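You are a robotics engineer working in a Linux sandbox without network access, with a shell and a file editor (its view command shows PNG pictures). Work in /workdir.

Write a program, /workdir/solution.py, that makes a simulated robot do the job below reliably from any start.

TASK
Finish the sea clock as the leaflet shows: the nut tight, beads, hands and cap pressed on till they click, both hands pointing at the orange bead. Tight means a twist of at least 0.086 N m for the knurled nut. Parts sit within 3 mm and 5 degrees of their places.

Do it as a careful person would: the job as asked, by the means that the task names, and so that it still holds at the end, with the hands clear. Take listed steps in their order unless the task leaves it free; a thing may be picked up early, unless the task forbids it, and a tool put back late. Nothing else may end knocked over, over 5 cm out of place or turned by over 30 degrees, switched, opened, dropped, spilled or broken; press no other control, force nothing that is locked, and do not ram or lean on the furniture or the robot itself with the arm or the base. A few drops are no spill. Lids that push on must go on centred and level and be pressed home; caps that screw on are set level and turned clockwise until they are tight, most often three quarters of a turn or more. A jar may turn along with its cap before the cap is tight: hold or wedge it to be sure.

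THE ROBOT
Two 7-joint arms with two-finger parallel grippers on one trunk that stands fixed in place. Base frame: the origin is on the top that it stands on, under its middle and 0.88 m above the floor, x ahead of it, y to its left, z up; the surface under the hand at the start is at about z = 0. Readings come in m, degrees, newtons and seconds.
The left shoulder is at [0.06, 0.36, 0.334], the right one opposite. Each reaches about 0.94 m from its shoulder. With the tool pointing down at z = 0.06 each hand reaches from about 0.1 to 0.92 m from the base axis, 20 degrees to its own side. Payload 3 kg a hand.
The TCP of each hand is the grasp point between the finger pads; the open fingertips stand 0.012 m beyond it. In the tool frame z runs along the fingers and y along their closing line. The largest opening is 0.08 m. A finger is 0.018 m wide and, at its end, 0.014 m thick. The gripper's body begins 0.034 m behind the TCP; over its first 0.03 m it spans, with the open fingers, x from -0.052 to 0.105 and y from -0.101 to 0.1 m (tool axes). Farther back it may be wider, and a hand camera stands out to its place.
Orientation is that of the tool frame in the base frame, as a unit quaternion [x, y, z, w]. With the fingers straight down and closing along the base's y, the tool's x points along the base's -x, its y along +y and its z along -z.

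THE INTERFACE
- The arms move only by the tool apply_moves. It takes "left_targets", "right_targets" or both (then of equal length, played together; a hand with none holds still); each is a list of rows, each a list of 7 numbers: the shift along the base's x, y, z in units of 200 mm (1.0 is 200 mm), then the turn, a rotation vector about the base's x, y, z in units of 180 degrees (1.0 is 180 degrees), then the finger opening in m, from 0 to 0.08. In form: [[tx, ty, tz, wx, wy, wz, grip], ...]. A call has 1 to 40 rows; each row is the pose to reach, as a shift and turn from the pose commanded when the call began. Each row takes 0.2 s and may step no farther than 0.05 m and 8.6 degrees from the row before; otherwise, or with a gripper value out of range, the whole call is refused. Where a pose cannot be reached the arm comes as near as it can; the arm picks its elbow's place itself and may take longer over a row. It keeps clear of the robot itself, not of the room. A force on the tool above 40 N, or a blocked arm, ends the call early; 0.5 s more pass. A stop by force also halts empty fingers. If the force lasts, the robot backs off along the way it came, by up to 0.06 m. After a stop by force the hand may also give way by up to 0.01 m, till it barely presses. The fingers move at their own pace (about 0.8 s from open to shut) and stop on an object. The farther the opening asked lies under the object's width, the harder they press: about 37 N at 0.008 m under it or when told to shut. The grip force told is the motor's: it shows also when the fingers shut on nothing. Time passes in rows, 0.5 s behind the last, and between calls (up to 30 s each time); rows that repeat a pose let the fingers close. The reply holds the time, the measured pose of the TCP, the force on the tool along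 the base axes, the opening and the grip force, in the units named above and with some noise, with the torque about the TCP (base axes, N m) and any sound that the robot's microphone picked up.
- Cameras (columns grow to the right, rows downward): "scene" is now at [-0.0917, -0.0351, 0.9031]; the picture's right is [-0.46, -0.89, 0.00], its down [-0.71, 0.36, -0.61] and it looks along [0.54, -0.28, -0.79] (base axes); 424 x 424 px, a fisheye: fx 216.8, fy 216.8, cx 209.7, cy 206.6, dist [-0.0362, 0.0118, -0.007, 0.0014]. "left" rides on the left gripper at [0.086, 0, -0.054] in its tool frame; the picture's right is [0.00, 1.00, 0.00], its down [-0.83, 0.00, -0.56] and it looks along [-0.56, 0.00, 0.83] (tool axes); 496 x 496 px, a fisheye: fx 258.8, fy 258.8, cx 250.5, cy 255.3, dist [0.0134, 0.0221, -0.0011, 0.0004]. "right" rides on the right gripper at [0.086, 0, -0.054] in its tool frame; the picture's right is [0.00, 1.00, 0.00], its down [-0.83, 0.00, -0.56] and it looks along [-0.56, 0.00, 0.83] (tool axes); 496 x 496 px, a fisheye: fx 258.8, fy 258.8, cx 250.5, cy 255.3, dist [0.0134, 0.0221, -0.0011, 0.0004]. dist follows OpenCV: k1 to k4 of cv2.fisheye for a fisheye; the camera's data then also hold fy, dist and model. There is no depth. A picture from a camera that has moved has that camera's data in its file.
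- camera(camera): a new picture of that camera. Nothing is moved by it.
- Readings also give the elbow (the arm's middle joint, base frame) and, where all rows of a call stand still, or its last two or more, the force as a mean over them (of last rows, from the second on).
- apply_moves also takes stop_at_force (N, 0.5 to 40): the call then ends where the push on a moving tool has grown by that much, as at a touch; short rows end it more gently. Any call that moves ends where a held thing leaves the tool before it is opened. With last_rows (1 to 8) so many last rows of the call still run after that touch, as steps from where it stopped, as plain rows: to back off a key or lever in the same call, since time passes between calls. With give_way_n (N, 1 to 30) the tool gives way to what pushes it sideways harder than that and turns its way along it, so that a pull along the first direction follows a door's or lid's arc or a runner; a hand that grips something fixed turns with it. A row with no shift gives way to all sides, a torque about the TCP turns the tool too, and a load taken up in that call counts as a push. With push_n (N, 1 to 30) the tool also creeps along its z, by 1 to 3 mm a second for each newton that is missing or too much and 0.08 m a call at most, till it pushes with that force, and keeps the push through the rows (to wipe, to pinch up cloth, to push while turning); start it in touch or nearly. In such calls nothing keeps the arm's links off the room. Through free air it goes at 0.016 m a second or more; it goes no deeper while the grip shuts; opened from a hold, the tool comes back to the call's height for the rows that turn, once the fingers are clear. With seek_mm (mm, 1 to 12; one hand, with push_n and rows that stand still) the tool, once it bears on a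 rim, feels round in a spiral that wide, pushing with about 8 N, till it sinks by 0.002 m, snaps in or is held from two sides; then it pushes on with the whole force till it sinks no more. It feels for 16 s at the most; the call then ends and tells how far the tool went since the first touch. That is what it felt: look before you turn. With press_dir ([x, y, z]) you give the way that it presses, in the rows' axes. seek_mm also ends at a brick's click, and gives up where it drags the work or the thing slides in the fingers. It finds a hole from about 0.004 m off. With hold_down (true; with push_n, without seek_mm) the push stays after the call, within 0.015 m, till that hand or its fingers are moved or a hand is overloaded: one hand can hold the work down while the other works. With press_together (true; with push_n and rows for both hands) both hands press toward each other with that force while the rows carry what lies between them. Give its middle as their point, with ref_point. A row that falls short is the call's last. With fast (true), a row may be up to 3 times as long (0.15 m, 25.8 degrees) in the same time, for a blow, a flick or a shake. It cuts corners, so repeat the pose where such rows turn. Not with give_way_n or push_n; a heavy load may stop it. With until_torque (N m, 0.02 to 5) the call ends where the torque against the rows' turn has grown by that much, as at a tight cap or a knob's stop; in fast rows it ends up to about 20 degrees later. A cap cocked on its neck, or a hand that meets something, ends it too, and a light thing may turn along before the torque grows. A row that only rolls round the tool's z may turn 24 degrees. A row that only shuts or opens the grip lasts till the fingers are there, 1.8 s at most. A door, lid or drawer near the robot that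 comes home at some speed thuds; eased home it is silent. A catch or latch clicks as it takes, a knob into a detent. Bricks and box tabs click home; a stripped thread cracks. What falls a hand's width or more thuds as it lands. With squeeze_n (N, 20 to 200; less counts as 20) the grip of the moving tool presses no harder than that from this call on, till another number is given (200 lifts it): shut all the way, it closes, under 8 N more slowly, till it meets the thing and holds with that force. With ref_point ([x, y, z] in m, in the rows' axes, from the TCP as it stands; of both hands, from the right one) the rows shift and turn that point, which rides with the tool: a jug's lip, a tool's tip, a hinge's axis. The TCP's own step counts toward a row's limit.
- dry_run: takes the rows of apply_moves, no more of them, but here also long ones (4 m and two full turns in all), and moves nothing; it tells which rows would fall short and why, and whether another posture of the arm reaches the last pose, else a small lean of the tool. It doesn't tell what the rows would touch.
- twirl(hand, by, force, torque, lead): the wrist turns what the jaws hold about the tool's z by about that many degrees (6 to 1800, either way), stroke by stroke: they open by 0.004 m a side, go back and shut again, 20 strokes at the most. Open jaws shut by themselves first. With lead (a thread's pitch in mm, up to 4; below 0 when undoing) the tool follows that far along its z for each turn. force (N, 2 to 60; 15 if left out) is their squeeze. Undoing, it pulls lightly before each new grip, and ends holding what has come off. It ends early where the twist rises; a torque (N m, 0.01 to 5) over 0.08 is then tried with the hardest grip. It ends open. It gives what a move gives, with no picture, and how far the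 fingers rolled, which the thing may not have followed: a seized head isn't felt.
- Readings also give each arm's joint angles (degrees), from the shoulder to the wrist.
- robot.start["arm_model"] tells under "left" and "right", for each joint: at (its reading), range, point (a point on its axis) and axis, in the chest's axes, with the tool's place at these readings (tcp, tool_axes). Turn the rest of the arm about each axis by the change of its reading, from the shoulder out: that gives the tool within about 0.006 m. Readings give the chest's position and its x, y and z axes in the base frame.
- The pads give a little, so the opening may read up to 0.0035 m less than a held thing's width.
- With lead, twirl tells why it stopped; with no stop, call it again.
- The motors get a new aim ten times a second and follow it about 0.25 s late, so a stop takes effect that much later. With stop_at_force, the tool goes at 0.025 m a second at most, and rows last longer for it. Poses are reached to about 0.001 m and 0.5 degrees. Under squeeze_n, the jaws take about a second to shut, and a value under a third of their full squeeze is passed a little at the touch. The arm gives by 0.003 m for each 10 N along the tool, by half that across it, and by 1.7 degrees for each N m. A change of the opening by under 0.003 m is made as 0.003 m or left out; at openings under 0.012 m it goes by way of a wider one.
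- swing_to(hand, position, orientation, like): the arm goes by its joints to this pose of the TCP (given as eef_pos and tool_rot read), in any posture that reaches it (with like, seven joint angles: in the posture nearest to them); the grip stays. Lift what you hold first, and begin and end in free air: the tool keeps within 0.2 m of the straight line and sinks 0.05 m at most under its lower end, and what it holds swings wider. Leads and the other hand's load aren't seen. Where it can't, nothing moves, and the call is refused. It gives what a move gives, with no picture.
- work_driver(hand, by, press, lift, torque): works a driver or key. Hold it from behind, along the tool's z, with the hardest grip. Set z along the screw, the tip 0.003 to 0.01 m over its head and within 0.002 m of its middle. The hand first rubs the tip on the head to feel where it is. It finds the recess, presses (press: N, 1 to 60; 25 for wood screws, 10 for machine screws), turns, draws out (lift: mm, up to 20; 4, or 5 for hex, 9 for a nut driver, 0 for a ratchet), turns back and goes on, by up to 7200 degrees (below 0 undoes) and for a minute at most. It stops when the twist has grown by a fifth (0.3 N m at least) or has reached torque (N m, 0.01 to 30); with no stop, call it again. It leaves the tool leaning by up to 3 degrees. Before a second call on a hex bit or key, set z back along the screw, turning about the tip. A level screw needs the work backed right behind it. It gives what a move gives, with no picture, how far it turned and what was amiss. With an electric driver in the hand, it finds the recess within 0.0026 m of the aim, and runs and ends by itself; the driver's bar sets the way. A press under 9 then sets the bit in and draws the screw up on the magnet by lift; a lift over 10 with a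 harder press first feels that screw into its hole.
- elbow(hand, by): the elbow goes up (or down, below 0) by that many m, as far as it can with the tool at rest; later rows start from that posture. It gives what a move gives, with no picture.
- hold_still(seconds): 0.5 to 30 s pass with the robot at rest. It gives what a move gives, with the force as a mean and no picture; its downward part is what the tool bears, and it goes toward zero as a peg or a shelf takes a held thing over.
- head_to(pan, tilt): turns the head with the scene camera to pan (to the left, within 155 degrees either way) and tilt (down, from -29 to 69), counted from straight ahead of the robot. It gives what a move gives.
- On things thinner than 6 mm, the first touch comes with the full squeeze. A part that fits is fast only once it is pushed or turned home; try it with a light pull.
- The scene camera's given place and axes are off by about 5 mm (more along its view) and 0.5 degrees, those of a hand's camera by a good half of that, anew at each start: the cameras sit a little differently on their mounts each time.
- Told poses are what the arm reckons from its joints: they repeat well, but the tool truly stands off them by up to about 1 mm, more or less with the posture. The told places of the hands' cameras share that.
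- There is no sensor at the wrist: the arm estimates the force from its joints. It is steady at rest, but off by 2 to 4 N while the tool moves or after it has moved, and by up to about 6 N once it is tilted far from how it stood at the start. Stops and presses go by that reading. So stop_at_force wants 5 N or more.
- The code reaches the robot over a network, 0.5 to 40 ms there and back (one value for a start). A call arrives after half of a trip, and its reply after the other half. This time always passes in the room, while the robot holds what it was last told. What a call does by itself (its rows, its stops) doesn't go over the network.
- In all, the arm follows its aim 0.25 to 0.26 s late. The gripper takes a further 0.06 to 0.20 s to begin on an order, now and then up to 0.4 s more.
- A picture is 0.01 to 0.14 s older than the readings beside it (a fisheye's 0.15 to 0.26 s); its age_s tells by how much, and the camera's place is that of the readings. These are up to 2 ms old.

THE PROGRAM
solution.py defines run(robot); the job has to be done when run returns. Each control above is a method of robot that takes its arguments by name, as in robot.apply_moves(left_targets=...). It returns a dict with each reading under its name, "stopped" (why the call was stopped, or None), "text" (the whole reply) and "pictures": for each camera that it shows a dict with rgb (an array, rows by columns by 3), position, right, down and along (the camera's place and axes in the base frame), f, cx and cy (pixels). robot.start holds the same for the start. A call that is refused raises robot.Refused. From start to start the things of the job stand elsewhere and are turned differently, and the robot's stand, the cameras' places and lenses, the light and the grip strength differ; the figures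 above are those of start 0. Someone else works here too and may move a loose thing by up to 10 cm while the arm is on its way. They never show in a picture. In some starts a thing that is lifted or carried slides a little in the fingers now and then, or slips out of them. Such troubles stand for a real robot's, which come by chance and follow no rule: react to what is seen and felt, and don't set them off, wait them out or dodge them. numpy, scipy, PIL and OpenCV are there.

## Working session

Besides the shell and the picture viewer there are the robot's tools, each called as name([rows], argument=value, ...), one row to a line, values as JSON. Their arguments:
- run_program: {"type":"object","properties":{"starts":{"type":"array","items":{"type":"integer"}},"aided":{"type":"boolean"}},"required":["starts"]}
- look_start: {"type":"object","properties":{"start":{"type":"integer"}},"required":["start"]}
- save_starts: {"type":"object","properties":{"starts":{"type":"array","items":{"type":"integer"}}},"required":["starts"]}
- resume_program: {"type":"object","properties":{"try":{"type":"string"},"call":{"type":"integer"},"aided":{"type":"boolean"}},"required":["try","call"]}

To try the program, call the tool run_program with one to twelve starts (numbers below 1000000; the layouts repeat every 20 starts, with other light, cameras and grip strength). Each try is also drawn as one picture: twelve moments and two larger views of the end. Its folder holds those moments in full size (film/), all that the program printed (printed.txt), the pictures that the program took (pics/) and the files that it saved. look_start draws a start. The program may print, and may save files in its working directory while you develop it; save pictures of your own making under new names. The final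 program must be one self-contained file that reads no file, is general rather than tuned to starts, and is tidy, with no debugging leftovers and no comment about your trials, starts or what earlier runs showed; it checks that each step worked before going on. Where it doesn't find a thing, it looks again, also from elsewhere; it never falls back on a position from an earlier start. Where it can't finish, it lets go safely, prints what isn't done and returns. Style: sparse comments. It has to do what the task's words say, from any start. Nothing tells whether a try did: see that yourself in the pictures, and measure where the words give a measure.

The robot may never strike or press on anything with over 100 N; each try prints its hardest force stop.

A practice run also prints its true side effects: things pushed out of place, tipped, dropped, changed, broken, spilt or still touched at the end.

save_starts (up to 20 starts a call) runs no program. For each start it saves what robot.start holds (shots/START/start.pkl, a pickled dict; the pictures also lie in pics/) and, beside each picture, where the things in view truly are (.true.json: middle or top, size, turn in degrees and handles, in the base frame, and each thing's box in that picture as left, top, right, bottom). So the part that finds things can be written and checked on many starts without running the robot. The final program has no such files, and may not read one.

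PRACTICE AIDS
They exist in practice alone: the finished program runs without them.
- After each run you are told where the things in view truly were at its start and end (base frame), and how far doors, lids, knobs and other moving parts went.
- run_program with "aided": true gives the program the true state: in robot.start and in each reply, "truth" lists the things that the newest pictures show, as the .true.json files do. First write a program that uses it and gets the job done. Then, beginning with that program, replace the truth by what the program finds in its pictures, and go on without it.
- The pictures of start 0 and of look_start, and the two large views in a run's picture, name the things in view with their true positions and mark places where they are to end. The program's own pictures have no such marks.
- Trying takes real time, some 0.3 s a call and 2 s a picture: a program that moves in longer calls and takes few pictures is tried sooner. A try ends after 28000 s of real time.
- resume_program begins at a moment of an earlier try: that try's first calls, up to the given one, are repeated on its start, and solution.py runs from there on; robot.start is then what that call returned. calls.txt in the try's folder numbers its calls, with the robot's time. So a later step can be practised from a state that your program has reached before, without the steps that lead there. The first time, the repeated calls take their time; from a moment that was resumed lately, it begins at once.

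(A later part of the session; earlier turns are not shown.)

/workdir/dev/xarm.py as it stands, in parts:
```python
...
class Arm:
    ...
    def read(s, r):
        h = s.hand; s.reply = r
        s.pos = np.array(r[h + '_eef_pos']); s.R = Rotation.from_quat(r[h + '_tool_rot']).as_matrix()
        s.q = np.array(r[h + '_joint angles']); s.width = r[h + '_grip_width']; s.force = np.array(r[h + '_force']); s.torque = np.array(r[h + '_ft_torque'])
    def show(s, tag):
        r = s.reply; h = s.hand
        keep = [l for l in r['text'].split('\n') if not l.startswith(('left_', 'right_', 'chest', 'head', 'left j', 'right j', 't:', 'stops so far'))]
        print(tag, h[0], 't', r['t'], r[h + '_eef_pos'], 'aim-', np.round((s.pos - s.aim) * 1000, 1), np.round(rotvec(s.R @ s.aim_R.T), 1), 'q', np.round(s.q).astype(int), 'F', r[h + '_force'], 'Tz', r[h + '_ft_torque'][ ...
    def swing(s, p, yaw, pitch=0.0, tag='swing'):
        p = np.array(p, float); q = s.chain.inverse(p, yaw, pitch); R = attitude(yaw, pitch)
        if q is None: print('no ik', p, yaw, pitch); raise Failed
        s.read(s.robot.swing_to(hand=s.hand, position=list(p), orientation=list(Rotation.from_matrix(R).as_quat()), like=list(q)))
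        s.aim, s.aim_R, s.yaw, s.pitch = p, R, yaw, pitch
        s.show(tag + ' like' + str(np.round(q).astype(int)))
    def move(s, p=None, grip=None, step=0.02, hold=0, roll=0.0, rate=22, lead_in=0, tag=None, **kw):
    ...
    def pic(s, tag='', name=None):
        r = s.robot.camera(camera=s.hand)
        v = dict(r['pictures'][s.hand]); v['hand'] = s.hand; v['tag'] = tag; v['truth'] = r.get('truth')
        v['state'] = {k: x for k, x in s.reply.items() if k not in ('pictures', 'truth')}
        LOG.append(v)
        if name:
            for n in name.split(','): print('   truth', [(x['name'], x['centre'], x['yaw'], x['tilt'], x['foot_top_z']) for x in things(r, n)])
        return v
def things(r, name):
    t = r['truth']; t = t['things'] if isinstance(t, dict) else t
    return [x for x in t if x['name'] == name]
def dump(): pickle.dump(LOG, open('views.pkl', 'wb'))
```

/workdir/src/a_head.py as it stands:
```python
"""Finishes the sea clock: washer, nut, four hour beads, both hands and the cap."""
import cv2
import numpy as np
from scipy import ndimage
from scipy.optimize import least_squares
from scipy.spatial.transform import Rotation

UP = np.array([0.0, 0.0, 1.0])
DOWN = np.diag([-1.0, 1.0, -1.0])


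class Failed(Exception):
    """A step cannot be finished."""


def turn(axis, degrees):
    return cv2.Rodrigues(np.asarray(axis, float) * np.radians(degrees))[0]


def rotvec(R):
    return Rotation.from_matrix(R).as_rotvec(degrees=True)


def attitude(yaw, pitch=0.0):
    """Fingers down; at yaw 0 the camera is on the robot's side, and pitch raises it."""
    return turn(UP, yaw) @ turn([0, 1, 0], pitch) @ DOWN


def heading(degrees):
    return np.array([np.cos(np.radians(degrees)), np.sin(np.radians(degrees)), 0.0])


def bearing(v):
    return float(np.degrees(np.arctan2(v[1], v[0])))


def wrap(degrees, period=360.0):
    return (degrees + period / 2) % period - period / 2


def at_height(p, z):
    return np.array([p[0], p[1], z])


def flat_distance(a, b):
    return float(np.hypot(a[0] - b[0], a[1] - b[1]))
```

```bash
cd /workdir; cat runs/015_start13/printed.txt | cut -c1-330
```

```text
swing like[  0 -47   0 116   0 111   0] l t 4.8 [0.2996, 0.3601, 0.6199] aim- [-0.4  0.1 -0.1] [-0.2 -0.2 -0.2] q [  0 -47   0 116   0 111   0] F [0.0, 0.6, -1.3] Tz 0.09 w 0.0799 
swing like[ 49  -8   0 131  19  75  41] r t 7.8 [0.3001, 0.0007, 0.2997] aim- [ 0.1  0.7 -0.3] [-0.  -0.  -0.1] q [ 46  -8   2 131  20  75  40] F [-1.4, -0.3, 1.4] Tz 0.2 w 0.0799 
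swing like[ 57   3   0 153   0  24  57] r t 9.7 [0.2886, -0.0102, 0.1194] aim- [-0.4 -0.2 -0.6] [ 0.   0.  -0.2] q [ 48   3   9 153  -1  24  58] F [-0.5, 0.2, 0.8] Tz 0.07 w 0.0799 
swing like[ 57   3   0 153   0  24 -33] r t 12.5 [0.2888, -0.0101, 0.1198] aim- [-0.2 -0.1 -0.2] [-0.  -0.2  0.2] q [ 53   3   4 153  -1  24 -33] F [-0.5, 0.8, 0.0] Tz 0.08 w 0.0799 
swing like[  57    3    0  153    0   24 -123] r t 15.4 [0.2886, -0.0099, 0.1194] aim- [-0.4  0.1 -0.6] [0.  0.  0.1] q [  47    3   10  153   -1   24 -122] F [0.1, -0.2, 0.4] Tz 0.23 w 0.0799 
swing like[  57    3    0  153    0   24 -183] r t 17.5 [0.2884, -0.0097, 0.1201] aim- [-0.6  0.3  0.1] [0.  0.2 0. ] q [  53    3    3  153    0   24 -183] F [-0.8, 1.0, 1.1] Tz 0.22 w 0.0799 
swing like[ 68  10  -1 138 -29  55 -31] r t 21.8 [0.279, 0.0073, 0.1299] aim- [ 0.  -0.  -0.1] [0.  0.  0.2] q [ 68  10  -1 138 -29  54 -31] F [-1.1, -0.8, -1.2] Tz 0.11 w 0.0799 
swing like[ 54  17   0 127   5  66   6] r t 23.4 [0.3034, 0.004, 0.1296] aim- [ 0.3 -0.1 -0.4] [-0.1  0.1 -0.2] q [ 55  17  -1 127   6  66   6] F [-1.2, -0.7, -0.3] Tz -0.01 w 0.0799 
swing like[ 57   4   0 159   4   7  -6] r t 25.5 [0.2891, -0.0102, 0.1102] aim- [ 0.1 -0.2  0.2] [ 0.1 -0.  -0.1] q [ 55   4   2 159   3   7  -6] F [-0.7, 2.0, 0.7] Tz 0.09 w 0.0799 
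swing like[ 59  24   0 124   0  32  59] r t 29.1 [0.3533, 0.1249, 0.0996] aim- [ 0.3 -0.1 -0.4] [-0.1  0.  -0.1] q [ 58  24   0 124   0  32  59] F [-0.4, 0.3, 0.4] Tz -0.01 w 0.0326 
near r t 30.6 [0.3529, 0.1249, 0.0452] aim- [-0.1 -0.1  0.2] [-0.1 -0.1  0. ] q [ 58  31   0 122  -1  26  59] F [-0.7, 1.2, 0.6] Tz 0.31 w 0.0326 
at washer r t 32.7 [0.3528, 0.1247, 0.0275] aim- [-0.2 -0.3  0. ] [-0.1 -0.1  0. ] q [ 58  34   0 122  -1  24  59] F [-0.2, 1.3, 1.4] Tz 0.24 w 0.0326 
grip r t 34.0 [0.3528, 0.1247, 0.0274] aim- [-0.2 -0.3 -0.1] [-0.1 -0.1  0. ] q [ 58  34   0 122  -1  24  59] F [-0.4, 1.3, 1.5] Tz 0.25 w 0.0221 
   truth [('washer', [0.353, 0.125, 0.019], -90.0, 0, [0.017, 0.02])]
swing like[ 57   3   0 153   0  24  57] r t 38.1 [0.2888, -0.0105, 0.1203] aim- [-0.2 -0.5  0.3] [-0.1 -0.1  0. ] q [ 56   3   1 153   0  24  57] F [-1.0, 1.6, 0.2] Tz 0.3 w 0.0221 
over r t 39.4 [0.2888, -0.0102, 0.0919] aim- [-0.2 -0.2 -0.1] [-0.1 -0.1  0. ] q [ 56   8   1 153  -1  19  57] F [-0.1, 0.5, 0.2] Tz 0.17 w 0.0221 
   truth [('washer', [0.289, -0.01, 0.083], -90.0, 0, [0.082, 0.085])]
down r t 44.0 [0.2895, -0.0097, 0.0561] aim- [0.5 0.3 5.1] [-0.1  0.   0. ] q [ 56  15   1 152  -1  13  58] F [-0.2, 1.2, 1.0] Tz 0.2 w 0.0221 ["stopped in row 20 (right hand): the force on the tool changed by as much as was asked; the commanded pose now lies on the row's line, as far along as the tool got"]
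open r t 44.9 [0.2895, -0.0097, 0.056] aim- [ 0.   0.  -0.1] [-0.  -0.1  0. ] q [ 56  15   1 152  -1  13  58] F [0.1, 1.5, 0.8] Tz 0.21 w 0.032 
   truth [('washer', [0.289, -0.01, 0.037], -90.0, 0, [0.035, 0.038])]
   truth [('clock face', [0.289, -0.01, 0.041], -90.0, 0, [0.009, 0.073])]
swing like[ 64  21   0 129   0  30  64] r t 48.1 [0.2968, 0.125, 0.1] aim- [-0.2  0.   0. ] [-0.1  0.   0. ] q [ 63  21   1 129  -1  30  65] F [-0.9, 0.3, 0.9] Tz 0.13 w 0.032 
near r t 49.7 [0.297, 0.1252, 0.0449] aim- [ 0.   0.2 -0.1] [-0.1 -0.1  0. ] q [ 63  29   1 128  -1  23  65] F [0.1, -0.1, 0.3] Tz 0.18 w 0.032 
at nut r t 52.0 [0.2969, 0.1249, 0.0245] aim- [-0.1 -0.1  0. ] [-0.1 -0.1  0. ] q [ 63  32   1 127  -1  21  65] F [-0.5, 0.9, 0.4] Tz 0.3 w 0.032 
grip r t 52.9 [0.2969, 0.1249, 0.0244] aim- [-0.1 -0.1 -0.1] [-0.1 -0.1  0. ] q [ 63  32   1 127  -1  21  65] F [-0.4, 0.7, 0.6] Tz 0.3 w 0.0235 
   truth [('knurled nut', [0.297, 0.125, 0.014], -90.0, 0, [0.009, 0.018])]
swing like[  57    3    0  153    0   24 -163] r t 56.7 [0.2977, 0.1228, 0.1206] aim- [  8.7 132.8   0.6] [-2.00e-01  1.00e-01  1.45e+02] q [ 61  18   2 130  -2  32  60] F [0.0, 0.6, 0.3] Tz 0.11 w 0.0 ['heard: thud', 'stopped (right hand): the held thing left the tool; the commanded pose is now the measured one']
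over r t 58.0 [0.2979, 0.1224, 0.0924] aim- [  8.9 132.4   0.4] [-1.00e-01 -1.00e-01  1.45e+02] q [ 61  22   2 130  -2  29  60] F [0.1, -0.1, 0.0] Tz 0.04 w 0.0 
   truth [('knurled nut', [0.298, 0.124, 0.014], -89.0, 0, [0.009, 0.018])]
down r t 64.0 [0.2978, 0.1219, 0.0524] aim- [  8.8 131.9   0.4] [-2.00e-01  1.00e-01  1.45e+02] q [ 62  27   2 129  -2  24  60] F [-0.1, 1.1, 0.2] Tz 0.3 w 0.0 
   truth [('knurled nut', [0.298, 0.124, 0.014], -89.0, 0, [0.009, 0.018])]
press r t 65.1 [0.2977, 0.1218, 0.0502] aim- [  8.7 131.8   0.8] [-1.00e-01 -1.00e-01  1.45e+02] q [ 62  28   2 129  -2  24  60] F [-0.4, 0.7, 0.5] Tz 0.36 w 0.0 
turn r t 67.4 [0.2971, 0.1223, 0.0497] aim- [  8.1 132.3   0.9] [-1.000e-01  1.000e-01 -1.011e+02] q [124  52 -58 123  66  47 119] F [-0.1, 0.6, -0.1] Tz 0.12 w 0.0 ["right hand out of reach, approached as far as the arm can: row 9 (row 9: the arm would meet the robot's body; short by 0.0 m and 6.0 degrees)"]
ease r t 68.1 [0.2973, 0.1222, 0.051] aim- [  8.3 132.2   1.3] [  -0.3   -0.  -100.9] q [124  52 -58 123  66  47 119] F [0.3, 0.1, -0.1] Tz 0.12 w 0.0 
back r t 72.1 [0.2974, 0.1224, 0.0502] aim- [  8.4 132.4   0.5] [   0.3   -0.2 -100.4] q [ 96  32 -29 127  33  28 -79] F [-0.4, -0.5, 0.3] Tz 0.05 w 0.032 
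   truth [('knurled nut', [0.298, 0.124, 0.014], -89.0, 0, [0.009, 0.018])]
   truth [('clock face', [0.289, -0.01, 0.041], -90.0, 0, [0.009, 0.073])]
shut r t 73.3 [0.2975, 0.1223, 0.0501] aim- [  8.5 132.3   0.4] [   0.3   -0.  -101. ] q [ 96  32 -29 127  34  28 -78] F [-0.4, -0.2, 1.0] Tz 0.04 w 0.0 
press r t 74.6 [0.2973, 0.1225, 0.0479] aim- [  8.3 132.5   1.2] [   0.3   -0.  -101. ] q [ 96  33 -29 127  34  28 -78] F [0.0, -0.2, 0.7] Tz 0.09 w 0.0 
turn r t 76.3 [0.2985, 0.1217, 0.0475] aim- [  9.5 131.7   1.4] [-0.   0.1 56. ] q [106  37 -39 126  45  32 -27] F [-0.5, 0.5, -0.1] Tz 0.21 w 0.0 ['stopped in row 6 (right hand): the torque grew by the amount asked; the commanded pose is now the measured one']
Traceback (most recent call last):
  File "solution.py", line 169, in run
    R.move(c + [0, 0, z], step=0.002, tag='ease')
    ~~~~~~^^^^^^^^^^^^^^^^^^^^^^^^^^^^^^^^^^^^^^^
  File "solution.py", line 118, in move
    s.read(s.robot.apply_moves(**{s.hand + '_targets': rows}, **kw))
           ~~~~~~~~~~~~~~~~~~~^^^^^^^^^^^^^^^^^^^^^^^^^^^^^^^^^^^^^
Refused: the rows must be a list of 1 to 40 entries
```

```bash
cd /workdir; sed -n 36,48p runs/015_start13/calls.txt; cat > dev/ex11.py <<'EOF'
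def run(robot):
    R = Arm(robot, 'right'); R.grip = 0.0
    try:
        R.show('begin'); R.pic('', 'knurled nut')
        for z in (0.04, 0.06, 0.08, 0.1, 0.12):
            R.move([0.297, 0.125, z], step=0.01, tag='lift'); R.pic('', 'knurled nut')
        for k in range(3):
            R.read(robot.hold_still(seconds=3)); R.show('still'); R.pic('', 'knurled nut')
        c = np.array([0.289, -0.010, 0])
        R.swing(c + [0, 0, 0.12], 220); R.pic('', 'knurled nut')
    finally:
        dump()
EOF
cat src/a_head.py src/c_chain.py dev/xarm.py dev/ex11.py > solution.py
```

```text
36 46.6 s camera
37 48.1 s swing_to
38 48.1 s camera
39 49.7 s apply_moves
40 49.7 s camera
41 52.0 s apply_moves
42 52.9 s apply_moves
43 52.9 s camera
44 55.4 s apply_moves
45 56.7 s swing_to
46 58.0 s apply_moves
47 58.0 s camera
48 64.0 s apply_moves
```

resume_program(try="015_start13", call=43, aided=true)

```text
start 13: the program ran to its end; ended at 69 s after 19 calls; force stops 0; side effects: none; picture: runs/016_start13/film.png
truly, at the start (base frame, m): clock face middle [0.289, -0.01, 0.041], turned -90.0 degrees; washer middle [0.353, 0.125, 0.019], turned -90.0 degrees; knurled nut middle [0.297, 0.125, 0.014], turned -90.0 degrees; short hand middle [0.293, -0.134, 0.014], turned -134.0 degrees; long hand middle [0.29, -0.25, 0.014], turned 102.0 degrees; spindle cap middle [0.201, -0.279, 0.015], turned -37.0 degrees; orange hour bead middle [0.342, 0.276, 0.015], turned -77.0 degrees; white hour bead middle [0.373, 0.208, 0.015], turned 89.0 degrees; white hour bead middle [0.273, 0.249, 0.015], turned 11.0 degrees; white hour bead middle [0.241, 0.165, 0.015], turned 35.0 degrees; resin stirrer head middle [0.396, 0.45, 0.299], slid to 0.0 (shut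 0.0, open 0.11); resin stirrer plug middle [0.673, 0.35, 0.24], turned -90.0 degrees; paint shaker rubber cup middle [0.453, 0.23, 0.082], slid to -0.0 (shut 0.0, open 0.004); resin stirrer paddle middle [0.348, 0.45, 0.184], turned to 0.0 degrees (shut 0.0, open 360.0); paint shaker plug middle [0.673, 0.15, 0.24], turned -90.0 degrees; paint shaker middle [0.453, 0.23, 0.035], turned -90.0 degrees
truly, at the end (base frame, m): clock face middle [0.289, -0.01, 0.041], turned -90.0 degrees; washer middle [0.289, -0.01, 0.037], turned -90.0 degrees; knurled nut middle [0.297, 0.126, 0.014], turned -93.0 degrees; short hand middle [0.293, -0.134, 0.014], turned -134.0 degrees; long hand middle [0.29, -0.25, 0.014], turned 102.0 degrees; orange hour bead middle [0.342, 0.276, 0.015], turned -77.0 degrees; white hour bead middle [0.373, 0.208, 0.015], turned 89.0 degrees; white hour bead middle [0.273, 0.249, 0.015], turned 11.0 degrees; white hour bead middle [0.241, 0.165, 0.015], turned 35.0 degrees; clock making board middle [0.285, -0.01, 0.011], turned -90.0 degrees; paint shaker rubber cup middle [0.453, 0.23, 0.082], slid to -0.0 (shut 0.0, open 0.004); paint shaker middle [0.453, 0.23, 0.035], turned -90.0 degrees; sea clock leaflet middle [0.513, -0.065, 0.133], turned -91.0 degrees; resin stirrer power switch middle [0.399, 0.398, 0.035], turned to -0.0 degrees (shut 0.0, open 40.0); resin stirrer paddle middle [0.348, 0.45, 0.184], turned to 0.0 degrees (shut 0.0, open 360.0); paint shaker cord middle [0.627, 0.167, 0.062]
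truly, parts that move: resin stirrer head slides from 0 (shut) to 110 (open) mm: 0 at the start, 0 to 0 on the way, 0 at the end; paint shaker rubber cup slides from 0 (shut) to 4 (open) mm: -0 at the start, -0 to -0 on the way, -0 at the end; resin stirrer paddle turns from 0 (shut) to 360 (open) degrees: 0 at the start, 0 to 0 on the way, 0 at the end; resin stirrer power switch turns from 0 (shut) to 40 (open) degrees: -0 at the start, -0 to -0 on the way, -0 at the end; resin bench first stack first drawer slides from 0 (shut) to 380 (open) mm: 0 at the start, 0 to 0 on the way, 0 at the end
begin r t 52.9 [0.2969, 0.1248, 0.0243] aim- [0. 0. 0.] [0. 0. 0.] q [ 63  32   1 127  -1  21  65] F [-0.4, 0.7, 0.6] Tz 0.3 w 0.0235 ['taken']
   truth [('knurled nut', [0.297, 0.125, 0.014], -90.0, 0, [0.009, 0.018])]
lift r t 53.8 [0.2969, 0.125, 0.0404] aim- [-0.1  0.   0.4] [0. 0. 0.] q [ 63  29   1 128  -1  23  65] F [-0.4, 0.4, -0.7] Tz -0.12 w 0.0235 
   truth [('knurled nut', [0.297, 0.125, 0.029], -90.0, 0, [0.025, 0.034])]
lift r t 54.8 [0.2967, 0.1252, 0.0601] aim- [-0.3  0.2  0.1] [0. 0. 0.] q [ 63  26   1 128  -1  25  65] F [0.0, -0.2, 0.4] Tz -0.01 w 0.0235 
   truth [('knurled nut', [0.297, 0.125, 0.049], -90.0, 0, [0.045, 0.054])]
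lift r t 55.9 [0.2967, 0.1249, 0.0799] aim- [-0.3 -0.1 -0.1] [ 0.   0.1 -0. ] q [ 63  24   1 129  -1  27  65] F [-0.2, -0.1, -0.3] Tz 0.07 w 0.0235 
   truth [('knurled nut', [0.297, 0.125, 0.069], -90.0, 0, [0.064, 0.073])]
lift r t 57.0 [0.297, 0.1248, 0.1002] aim- [ 0.  -0.2  0.2] [ 0.   0.1 -0. ] q [ 63  21   1 129  -1  30  65] F [-0.1, 0.6, -0.4] Tz 0.08 w 0.0235 
   truth [('knurled nut', [0.297, 0.125, 0.089], -90.0, 0, [0.085, 0.094])]
lift r t 58.0 [0.2969, 0.1253, 0.1206] aim- [-0.1  0.3  0.6] [0. 0. 0.] q [ 62  18   2 130  -1  32  65] F [-0.1, 0.9, 0.4] Tz -0.07 w 0.0235 
   truth [('knurled nut', [0.297, 0.125, 0.098], -91.0, 0, [0.093, 0.102])]
still r t 61.5 [0.2969, 0.1253, 0.1207] aim- [-0.1  0.3  0.7] [0. 0. 0.] q [ 62  18   2 130  -1  32  65] F [-0.3, 0.9, 0.0] Tz -0.07 w 0.0 ['heard: thud']
   truth [('knurled nut', [0.297, 0.126, 0.014], -93.0, 0, [0.009, 0.018])]
still r t 65.0 [0.2968, 0.1253, 0.1207] aim- [-0.2  0.3  0.7] [0. 0. 0.] q [ 62  18   2 130  -1  32  65] F [-0.3, 0.8, 0.1] Tz -0.08 w 0.0 
   truth [('knurled nut', [0.297, 0.126, 0.014], -93.0, 0, [0.009, 0.018])]
still r t 68.5 [0.2968, 0.1253, 0.1207] aim- [-0.2  0.3  0.7] [0. 0. 0.] q [ 62  18   2 130  -1  32  65] F [-0.2, 0.7, 0.1] Tz -0.06 w 0.0 
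   truth [('knurled nut', [0.297, 0.126, 0.014], -93.0, 0, [0.009, 0.018])]
swing like[  57    3    0  153    0   24 -163] r t 69.1 [0.2968, 0.1253, 0.1207] aim- [  7.8 135.3   0.7] [-2.0e-01  1.0e-01  1.4e+02] q [ 62  18   2 130  -1  32  65] F [-0.2, 0.9, -0.1] Tz -0.07 w 0.0 ['stopped (right hand): the held thing left the tool; the commanded pose is now the measured one']
   truth [('knurled nut', [0.297, 0.126, 0.014], -93.0, 0, [0.009, 0.018])]
```

```bash
cd /workdir; cat runs/016_start13/printed.txt | cut -c1-330
```

```text
begin r t 52.9 [0.2969, 0.1248, 0.0243] aim- [0. 0. 0.] [0. 0. 0.] q [ 63  32   1 127  -1  21  65] F [-0.4, 0.7, 0.6] Tz 0.3 w 0.0235 ['taken']
   truth [('knurled nut', [0.297, 0.125, 0.014], -90.0, 0, [0.009, 0.018])]
lift r t 53.8 [0.2969, 0.125, 0.0404] aim- [-0.1  0.   0.4] [0. 0. 0.] q [ 63  29   1 128  -1  23  65] F [-0.4, 0.4, -0.7] Tz -0.12 w 0.0235 
   truth [('knurled nut', [0.297, 0.125, 0.029], -90.0, 0, [0.025, 0.034])]
lift r t 54.8 [0.2967, 0.1252, 0.0601] aim- [-0.3  0.2  0.1] [0. 0. 0.] q [ 63  26   1 128  -1  25  65] F [0.0, -0.2, 0.4] Tz -0.01 w 0.0235 
   truth [('knurled nut', [0.297, 0.125, 0.049], -90.0, 0, [0.045, 0.054])]
lift r t 55.9 [0.2967, 0.1249, 0.0799] aim- [-0.3 -0.1 -0.1] [ 0.   0.1 -0. ] q [ 63  24   1 129  -1  27  65] F [-0.2, -0.1, -0.3] Tz 0.07 w 0.0235 
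   truth [('knurled nut', [0.297, 0.125, 0.069], -90.0, 0, [0.064, 0.073])]
lift r t 57.0 [0.297, 0.1248, 0.1002] aim- [ 0.  -0.2  0.2] [ 0.   0.1 -0. ] q [ 63  21   1 129  -1  30  65] F [-0.1, 0.6, -0.4] Tz 0.08 w 0.0235 
   truth [('knurled nut', [0.297, 0.125, 0.089], -90.0, 0, [0.085, 0.094])]
lift r t 58.0 [0.2969, 0.1253, 0.1206] aim- [-0.1  0.3  0.6] [0. 0. 0.] q [ 62  18   2 130  -1  32  65] F [-0.1, 0.9, 0.4] Tz -0.07 w 0.0235 
   truth [('knurled nut', [0.297, 0.125, 0.098], -91.0, 0, [0.093, 0.102])]
still r t 61.5 [0.2969, 0.1253, 0.1207] aim- [-0.1  0.3  0.7] [0. 0. 0.] q [ 62  18   2 130  -1  32  65] F [-0.3, 0.9, 0.0] Tz -0.07 w 0.0 ['heard: thud']
   truth [('knurled nut', [0.297, 0.126, 0.014], -93.0, 0, [0.009, 0.018])]
still r t 65.0 [0.2968, 0.1253, 0.1207] aim- [-0.2  0.3  0.7] [0. 0. 0.] q [ 62  18   2 130  -1  32  65] F [-0.3, 0.8, 0.1] Tz -0.08 w 0.0 
   truth [('knurled nut', [0.297, 0.126, 0.014], -93.0, 0, [0.009, 0.018])]
still r t 68.5 [0.2968, 0.1253, 0.1207] aim- [-0.2  0.3  0.7] [0. 0. 0.] q [ 62  18   2 130  -1  32  65] F [-0.2, 0.7, 0.1] Tz -0.06 w 0.0 
   truth [('knurled nut', [0.297, 0.126, 0.014], -93.0, 0, [0.009, 0.018])]
swing like[  57    3    0  153    0   24 -163] r t 69.1 [0.2968, 0.1253, 0.1207] aim- [  7.8 135.3   0.7] [-2.0e-01  1.0e-01  1.4e+02] q [ 62  18   2 130  -1  32  65] F [-0.2, 0.9, -0.1] Tz -0.07 w 0.0 ['stopped (right hand): the held thing left the tool; the commanded pose is now the measured one']
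   truth [('knurled nut', [0.297, 0.126, 0.014], -93.0, 0, [0.009, 0.018])]
```

```bash
cd /workdir; cat > dev/xops.py <<'EOF'
def pick(A, name, z, yaw, idx=0, grip=0.026, squeeze=30, near=None):
    for k in range(3):
        v = A.pic(); ts = things(v, name)
        t = ts[idx] if near is None else min(ts, key=lambda x: flat_distance(x['centre'], near))
        p = np.array(t['centre'])
        if 'hand' in name: p = p - heading(t['yaw'] + 90) * (t['size'][1] / 2 - 0.008 if t['size'][1] > t['size'][0] else t['size'][0] / 2 - 0.008)
        A.move(grip=grip)
        A.swing(at_height(p, 0.11), yaw); A.pic(name + ' above')
        A.move(at_height(p, 0.045), hold=2); A.pic(name + ' near')
        A.move(at_height(p, z), step=0.003, stop_at_force=8, hold=2, tag='at ' + name)
        A.move(grip=0.0, squeeze_n=squeeze, tag='grip'); A.pic(name + ' held', name)
        A.move(at_height(p, 0.12), step=0.01, hold=4, tag='lift')
        if A.width > 0.005: return p
EOF
cat > dev/ex12.py <<'EOF'
def run(robot):
    R = Arm(robot, 'right'); R.grip = 0.0
    c = np.array([0.289, -0.010, 0])
    try:
        pick(R, 'knurled nut', 0.0245, 0, grip=0.032)
        R.swing(c + [0, 0, 0.12], 220)
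        assert R.width > 0.01
        R.move(c + [0, 0, 0.092], hold=2, tag='over'); R.pic('nut over', 'knurled nut')
        R.move(c + [0, 0, 0.052], step=0.0015, stop_at_force=6, tag='down'); R.pic('nut down', 'knurled nut')
        z = R.pos[2]
        for k in range(14):
            R.move(c + [0, 0, z - 0.003], step=0.001, tag='press')
            stop = R.move(c + [0, 0, z - 0.0036], roll=-216, rate=12, until_torque=0.3, tag='turn')
            z = R.pos[2]
            R.move(c + [0, 0, z], step=0.002, tag='ease')
            R.move(grip=0.032, tag='open')
            R.move(roll=(220 - bearing(-R.aim_R[:, 0])) % 360, tag='back'); R.pic('nut turning', 'knurled nut,clock face')
            if stop and k > 7: break
            R.move(grip=0.0, tag='shut')
        R.move(c + [0, 0, 0.12], hold=2, tag='up'); R.pic('nut on')
    finally:
        dump()
EOF
cat src/a_head.py src/c_chain.py dev/xarm.py dev/xops.py dev/ex12.py > solution.py; tail -3 runs/016_start13/calls.txt
```

```text
60 68.5 s camera
61 69.1 s swing_to
62 69.1 s camera
```

resume_program(try="016_start13", call=62, aided=true)

```text
start 13: the program ran to its end; ended at 224 s after 100 calls; force stops 0; side effects: none; picture: runs/017_start13/film.png
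truly, at the start (base frame, m): clock face middle [0.289, -0.01, 0.041], turned -90.0 degrees; washer middle [0.353, 0.125, 0.019], turned -90.0 degrees; knurled nut middle [0.297, 0.125, 0.014], turned -90.0 degrees; short hand middle [0.293, -0.134, 0.014], turned -134.0 degrees; long hand middle [0.29, -0.25, 0.014], turned 102.0 degrees; spindle cap middle [0.201, -0.279, 0.015], turned -37.0 degrees; orange hour bead middle [0.342, 0.276, 0.015], turned -77.0 degrees; white hour bead middle [0.373, 0.208, 0.015], turned 89.0 degrees; white hour bead middle [0.273, 0.249, 0.015], turned 11.0 degrees; white hour bead middle [0.241, 0.165, 0.015], turned 35.0 degrees; resin stirrer head middle [0.396, 0.45, 0.299], slid to 0.0 (shut 0.0, open 0.11); resin stirrer plug middle [0.673, 0.35, 0.24], turned -90.0 degrees; paint shaker rubber cup middle [0.453, 0.23, 0.082], slid to -0.0 (shut 0.0, open 0.004); resin stirrer paddle middle [0.348, 0.45, 0.184], turned to 0.0 degrees (shut 0.0, open 360.0); paint shaker plug middle [0.673, 0.15, 0.24], turned -90.0 degrees; paint shaker middle [0.453, 0.23, 0.035], turned -90.0 degrees
truly, at the end (base frame, m): clock face middle [0.288, -0.01, 0.041], turned -91.0 degrees; washer middle [0.288, -0.01, 0.036], turned -91.0 degrees; knurled nut middle [0.288, -0.01, 0.042], turned 146.0 degrees; short hand middle [0.293, -0.134, 0.014], turned -134.0 degrees; long hand middle [0.29, -0.249, 0.014], turned 102.0 degrees; spindle cap middle [0.201, -0.279, 0.015], turned -37.0 degrees; white hour bead middle [0.273, 0.249, 0.015], turned 11.0 degrees; white hour bead middle [0.241, 0.165, 0.015], turned 35.0 degrees; clock making board middle [0.285, -0.01, 0.011], turned -90.0 degrees; sea clock leaflet middle [0.513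, -0.065, 0.133], turned -91.0 degrees; paint shaker rubber cup middle [0.453, 0.23, 0.082], slid to -0.0 (shut 0.0, open 0.004); paint shaker middle [0.453, 0.23, 0.035], turned -90.0 degrees; resin stirrer head middle [0.396, 0.45, 0.299], slid to 0.0 (shut 0.0, open 0.11); paint shaker cord middle [0.627, 0.167, 0.062]; paint shaker plug middle [0.673, 0.15, 0.24], turned -90.0 degrees; ultraviolet lamp tray middle [0.375, -0.42, 0.019], slid to 0.0 (shut 0.0, open 0.13)
truly, parts that move: resin stirrer head slides from 0 (shut) to 110 (open) mm: 0 at the start, 0 to 0 on the way, 0 at the end; paint shaker rubber cup slides from 0 (shut) to 4 (open) mm: -0 at the start, -0 to -0 on the way, -0 at the end; resin stirrer paddle turns from 0 (shut) to 360 (open) degrees: 0 at the start, 0 to 0 on the way, 0 at the end; resin stirrer power switch turns from 0 (shut) to 40 (open) degrees: -0 at the start, -0 to -0 on the way, -0 at the end; resin bench first stack first drawer slides from 0 (shut) to 380 (open) mm: 0 at the start, 0 to 0 on the way, 0 at the end; ultraviolet lamp tray slides from 0 (shut) to 130 (open) mm: 0 at the start, 0 to 0 on the way, 0 at the end
 [0.038, 0.047])]
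   truth [('clock face', [0.289, -0.01, 0.041], -90.0, 0, [0.009, 0.073])]
shut r t 205.2 [0.2887, -0.0096, 0.053] aim- [-0.3  0.4 -0.1] [-0.2 -0.2  0.2] q [  63   16   -5  151    5   13 -167] F [0.1, 0.4, 1.5] Tz 0.35 w 0.0224 
press r t 206.5 [0.2887, -0.0096, 0.053] aim- [-0.3  0.4  2.9] [-0.1 -0.3  0.2] q [  63   16   -5  151    5   13 -167] F [-1.8, -2.3, 9.7] Tz 0.33 w 0.0224 
turn r t 211.9 [0.2901, -0.0092, 0.0532] aim- [1.1 0.8 3.7] [0.4 0.1 0.2] q [109  24 -43 148  50  21  16] F [-1.5, 0.5, 12.9] Tz 0.23 w 0.0231 
ease r t 212.8 [0.2899, -0.0097, 0.0532] aim- [0.9 0.3 0. ] [0.3 0.  0. ] q [109  24 -43 148  50  21  16] F [1.3, 2.8, -0.3] Tz 0.16 w 0.0231 
open r t 214.2 [0.2887, -0.0099, 0.0532] aim- [-0.3  0.1  0. ] [ 0.3  0.  -0.1] q [110  24 -43 148  50  21  16] F [-0.5, 0.6, -0.4] Tz 0.17 w 0.032 
back r t 216.8 [0.2885, -0.0099, 0.0535] aim- [-0.5  0.1  0.3] [ 0.1 -0.2  0.1] q [  64   16   -6  152    7   13 -168] F [-0.1, 1.1, 0.4] Tz 0.13 w 0.032 
   truth [('knurled nut', [0.289, -0.01, 0.042], 147.0, 0, [0.038, 0.047])]
   truth [('clock face', [0.289, -0.01, 0.041], -90.0, 0, [0.009, 0.073])]
shut r t 217.9 [0.2885, -0.0098, 0.0536] aim- [-0.5  0.2  0.4] [ 0.1 -0.2 -0. ] q [  64   16   -6  152    7   13 -168] F [-0.5, 1.4, 0.6] Tz 0.06 w 0.0221 
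press r t 219.2 [0.2885, -0.0098, 0.0535] aim- [-0.5  0.2  3.3] [ 0.1 -0.2 -0.1] q [  64   16   -6  152    7   13 -168] F [-2.0, -1.0, 9.2] Tz 0.03 w 0.0221 
turn r t 220.2 [0.2894, -0.0093, 0.0532] aim- [0.4 0.7 3.6] [   0.6    0.2 -153. ] q [  65   16   -6  152    7   13 -160] F [1.0, 1.7, 0.2] Tz 0.06 w 0.0218 ['stopped in row 3 (right hand): the torque grew by the amount asked; the commanded pose is now the measured one']
ease r t 220.9 [0.2889, -0.0098, 0.0532] aim- [-0.1  0.2  0. ] [-0.   0.1 -0.2] q [  65   16   -6  152    7   13 -159] F [2.7, 2.1, 0.1] Tz -0.02 w 0.0218 
open r t 222.0 [0.2889, -0.0098, 0.0531] aim- [-0.1  0.2 -0.1] [-0.   0.1 -0.2] q [  65   16   -6  152    7   13 -159] F [0.4, 0.7, 0.2] Tz -0.12 w 0.032 
back r t 222.7 [0.289, -0.0098, 0.053] aim- [ 0.   0.2 -0.2] [-0.  -0.  -0.1] q [  62   16   -4  152    5   12 -167] F [-0.1, 0.1, 1.3] Tz 0.03 w 0.032 
   truth [('knurled nut', [0.288, -0.01, 0.042], 146.0, 0, [0.038, 0.047])]
   truth [('clock face', [0.288, -0.01, 0.041], -91.0, 0, [0.009, 0.073])]
up r t 224.4 [0.2895, -0.0099, 0.1196] aim- [ 0.5  0.1 -0.4] [-0.  -0.  -0.2] q [  63    3   -6  153    0   23 -163] F [-1.1, 1.1, 0.4] Tz 0.17 w 0.032
```

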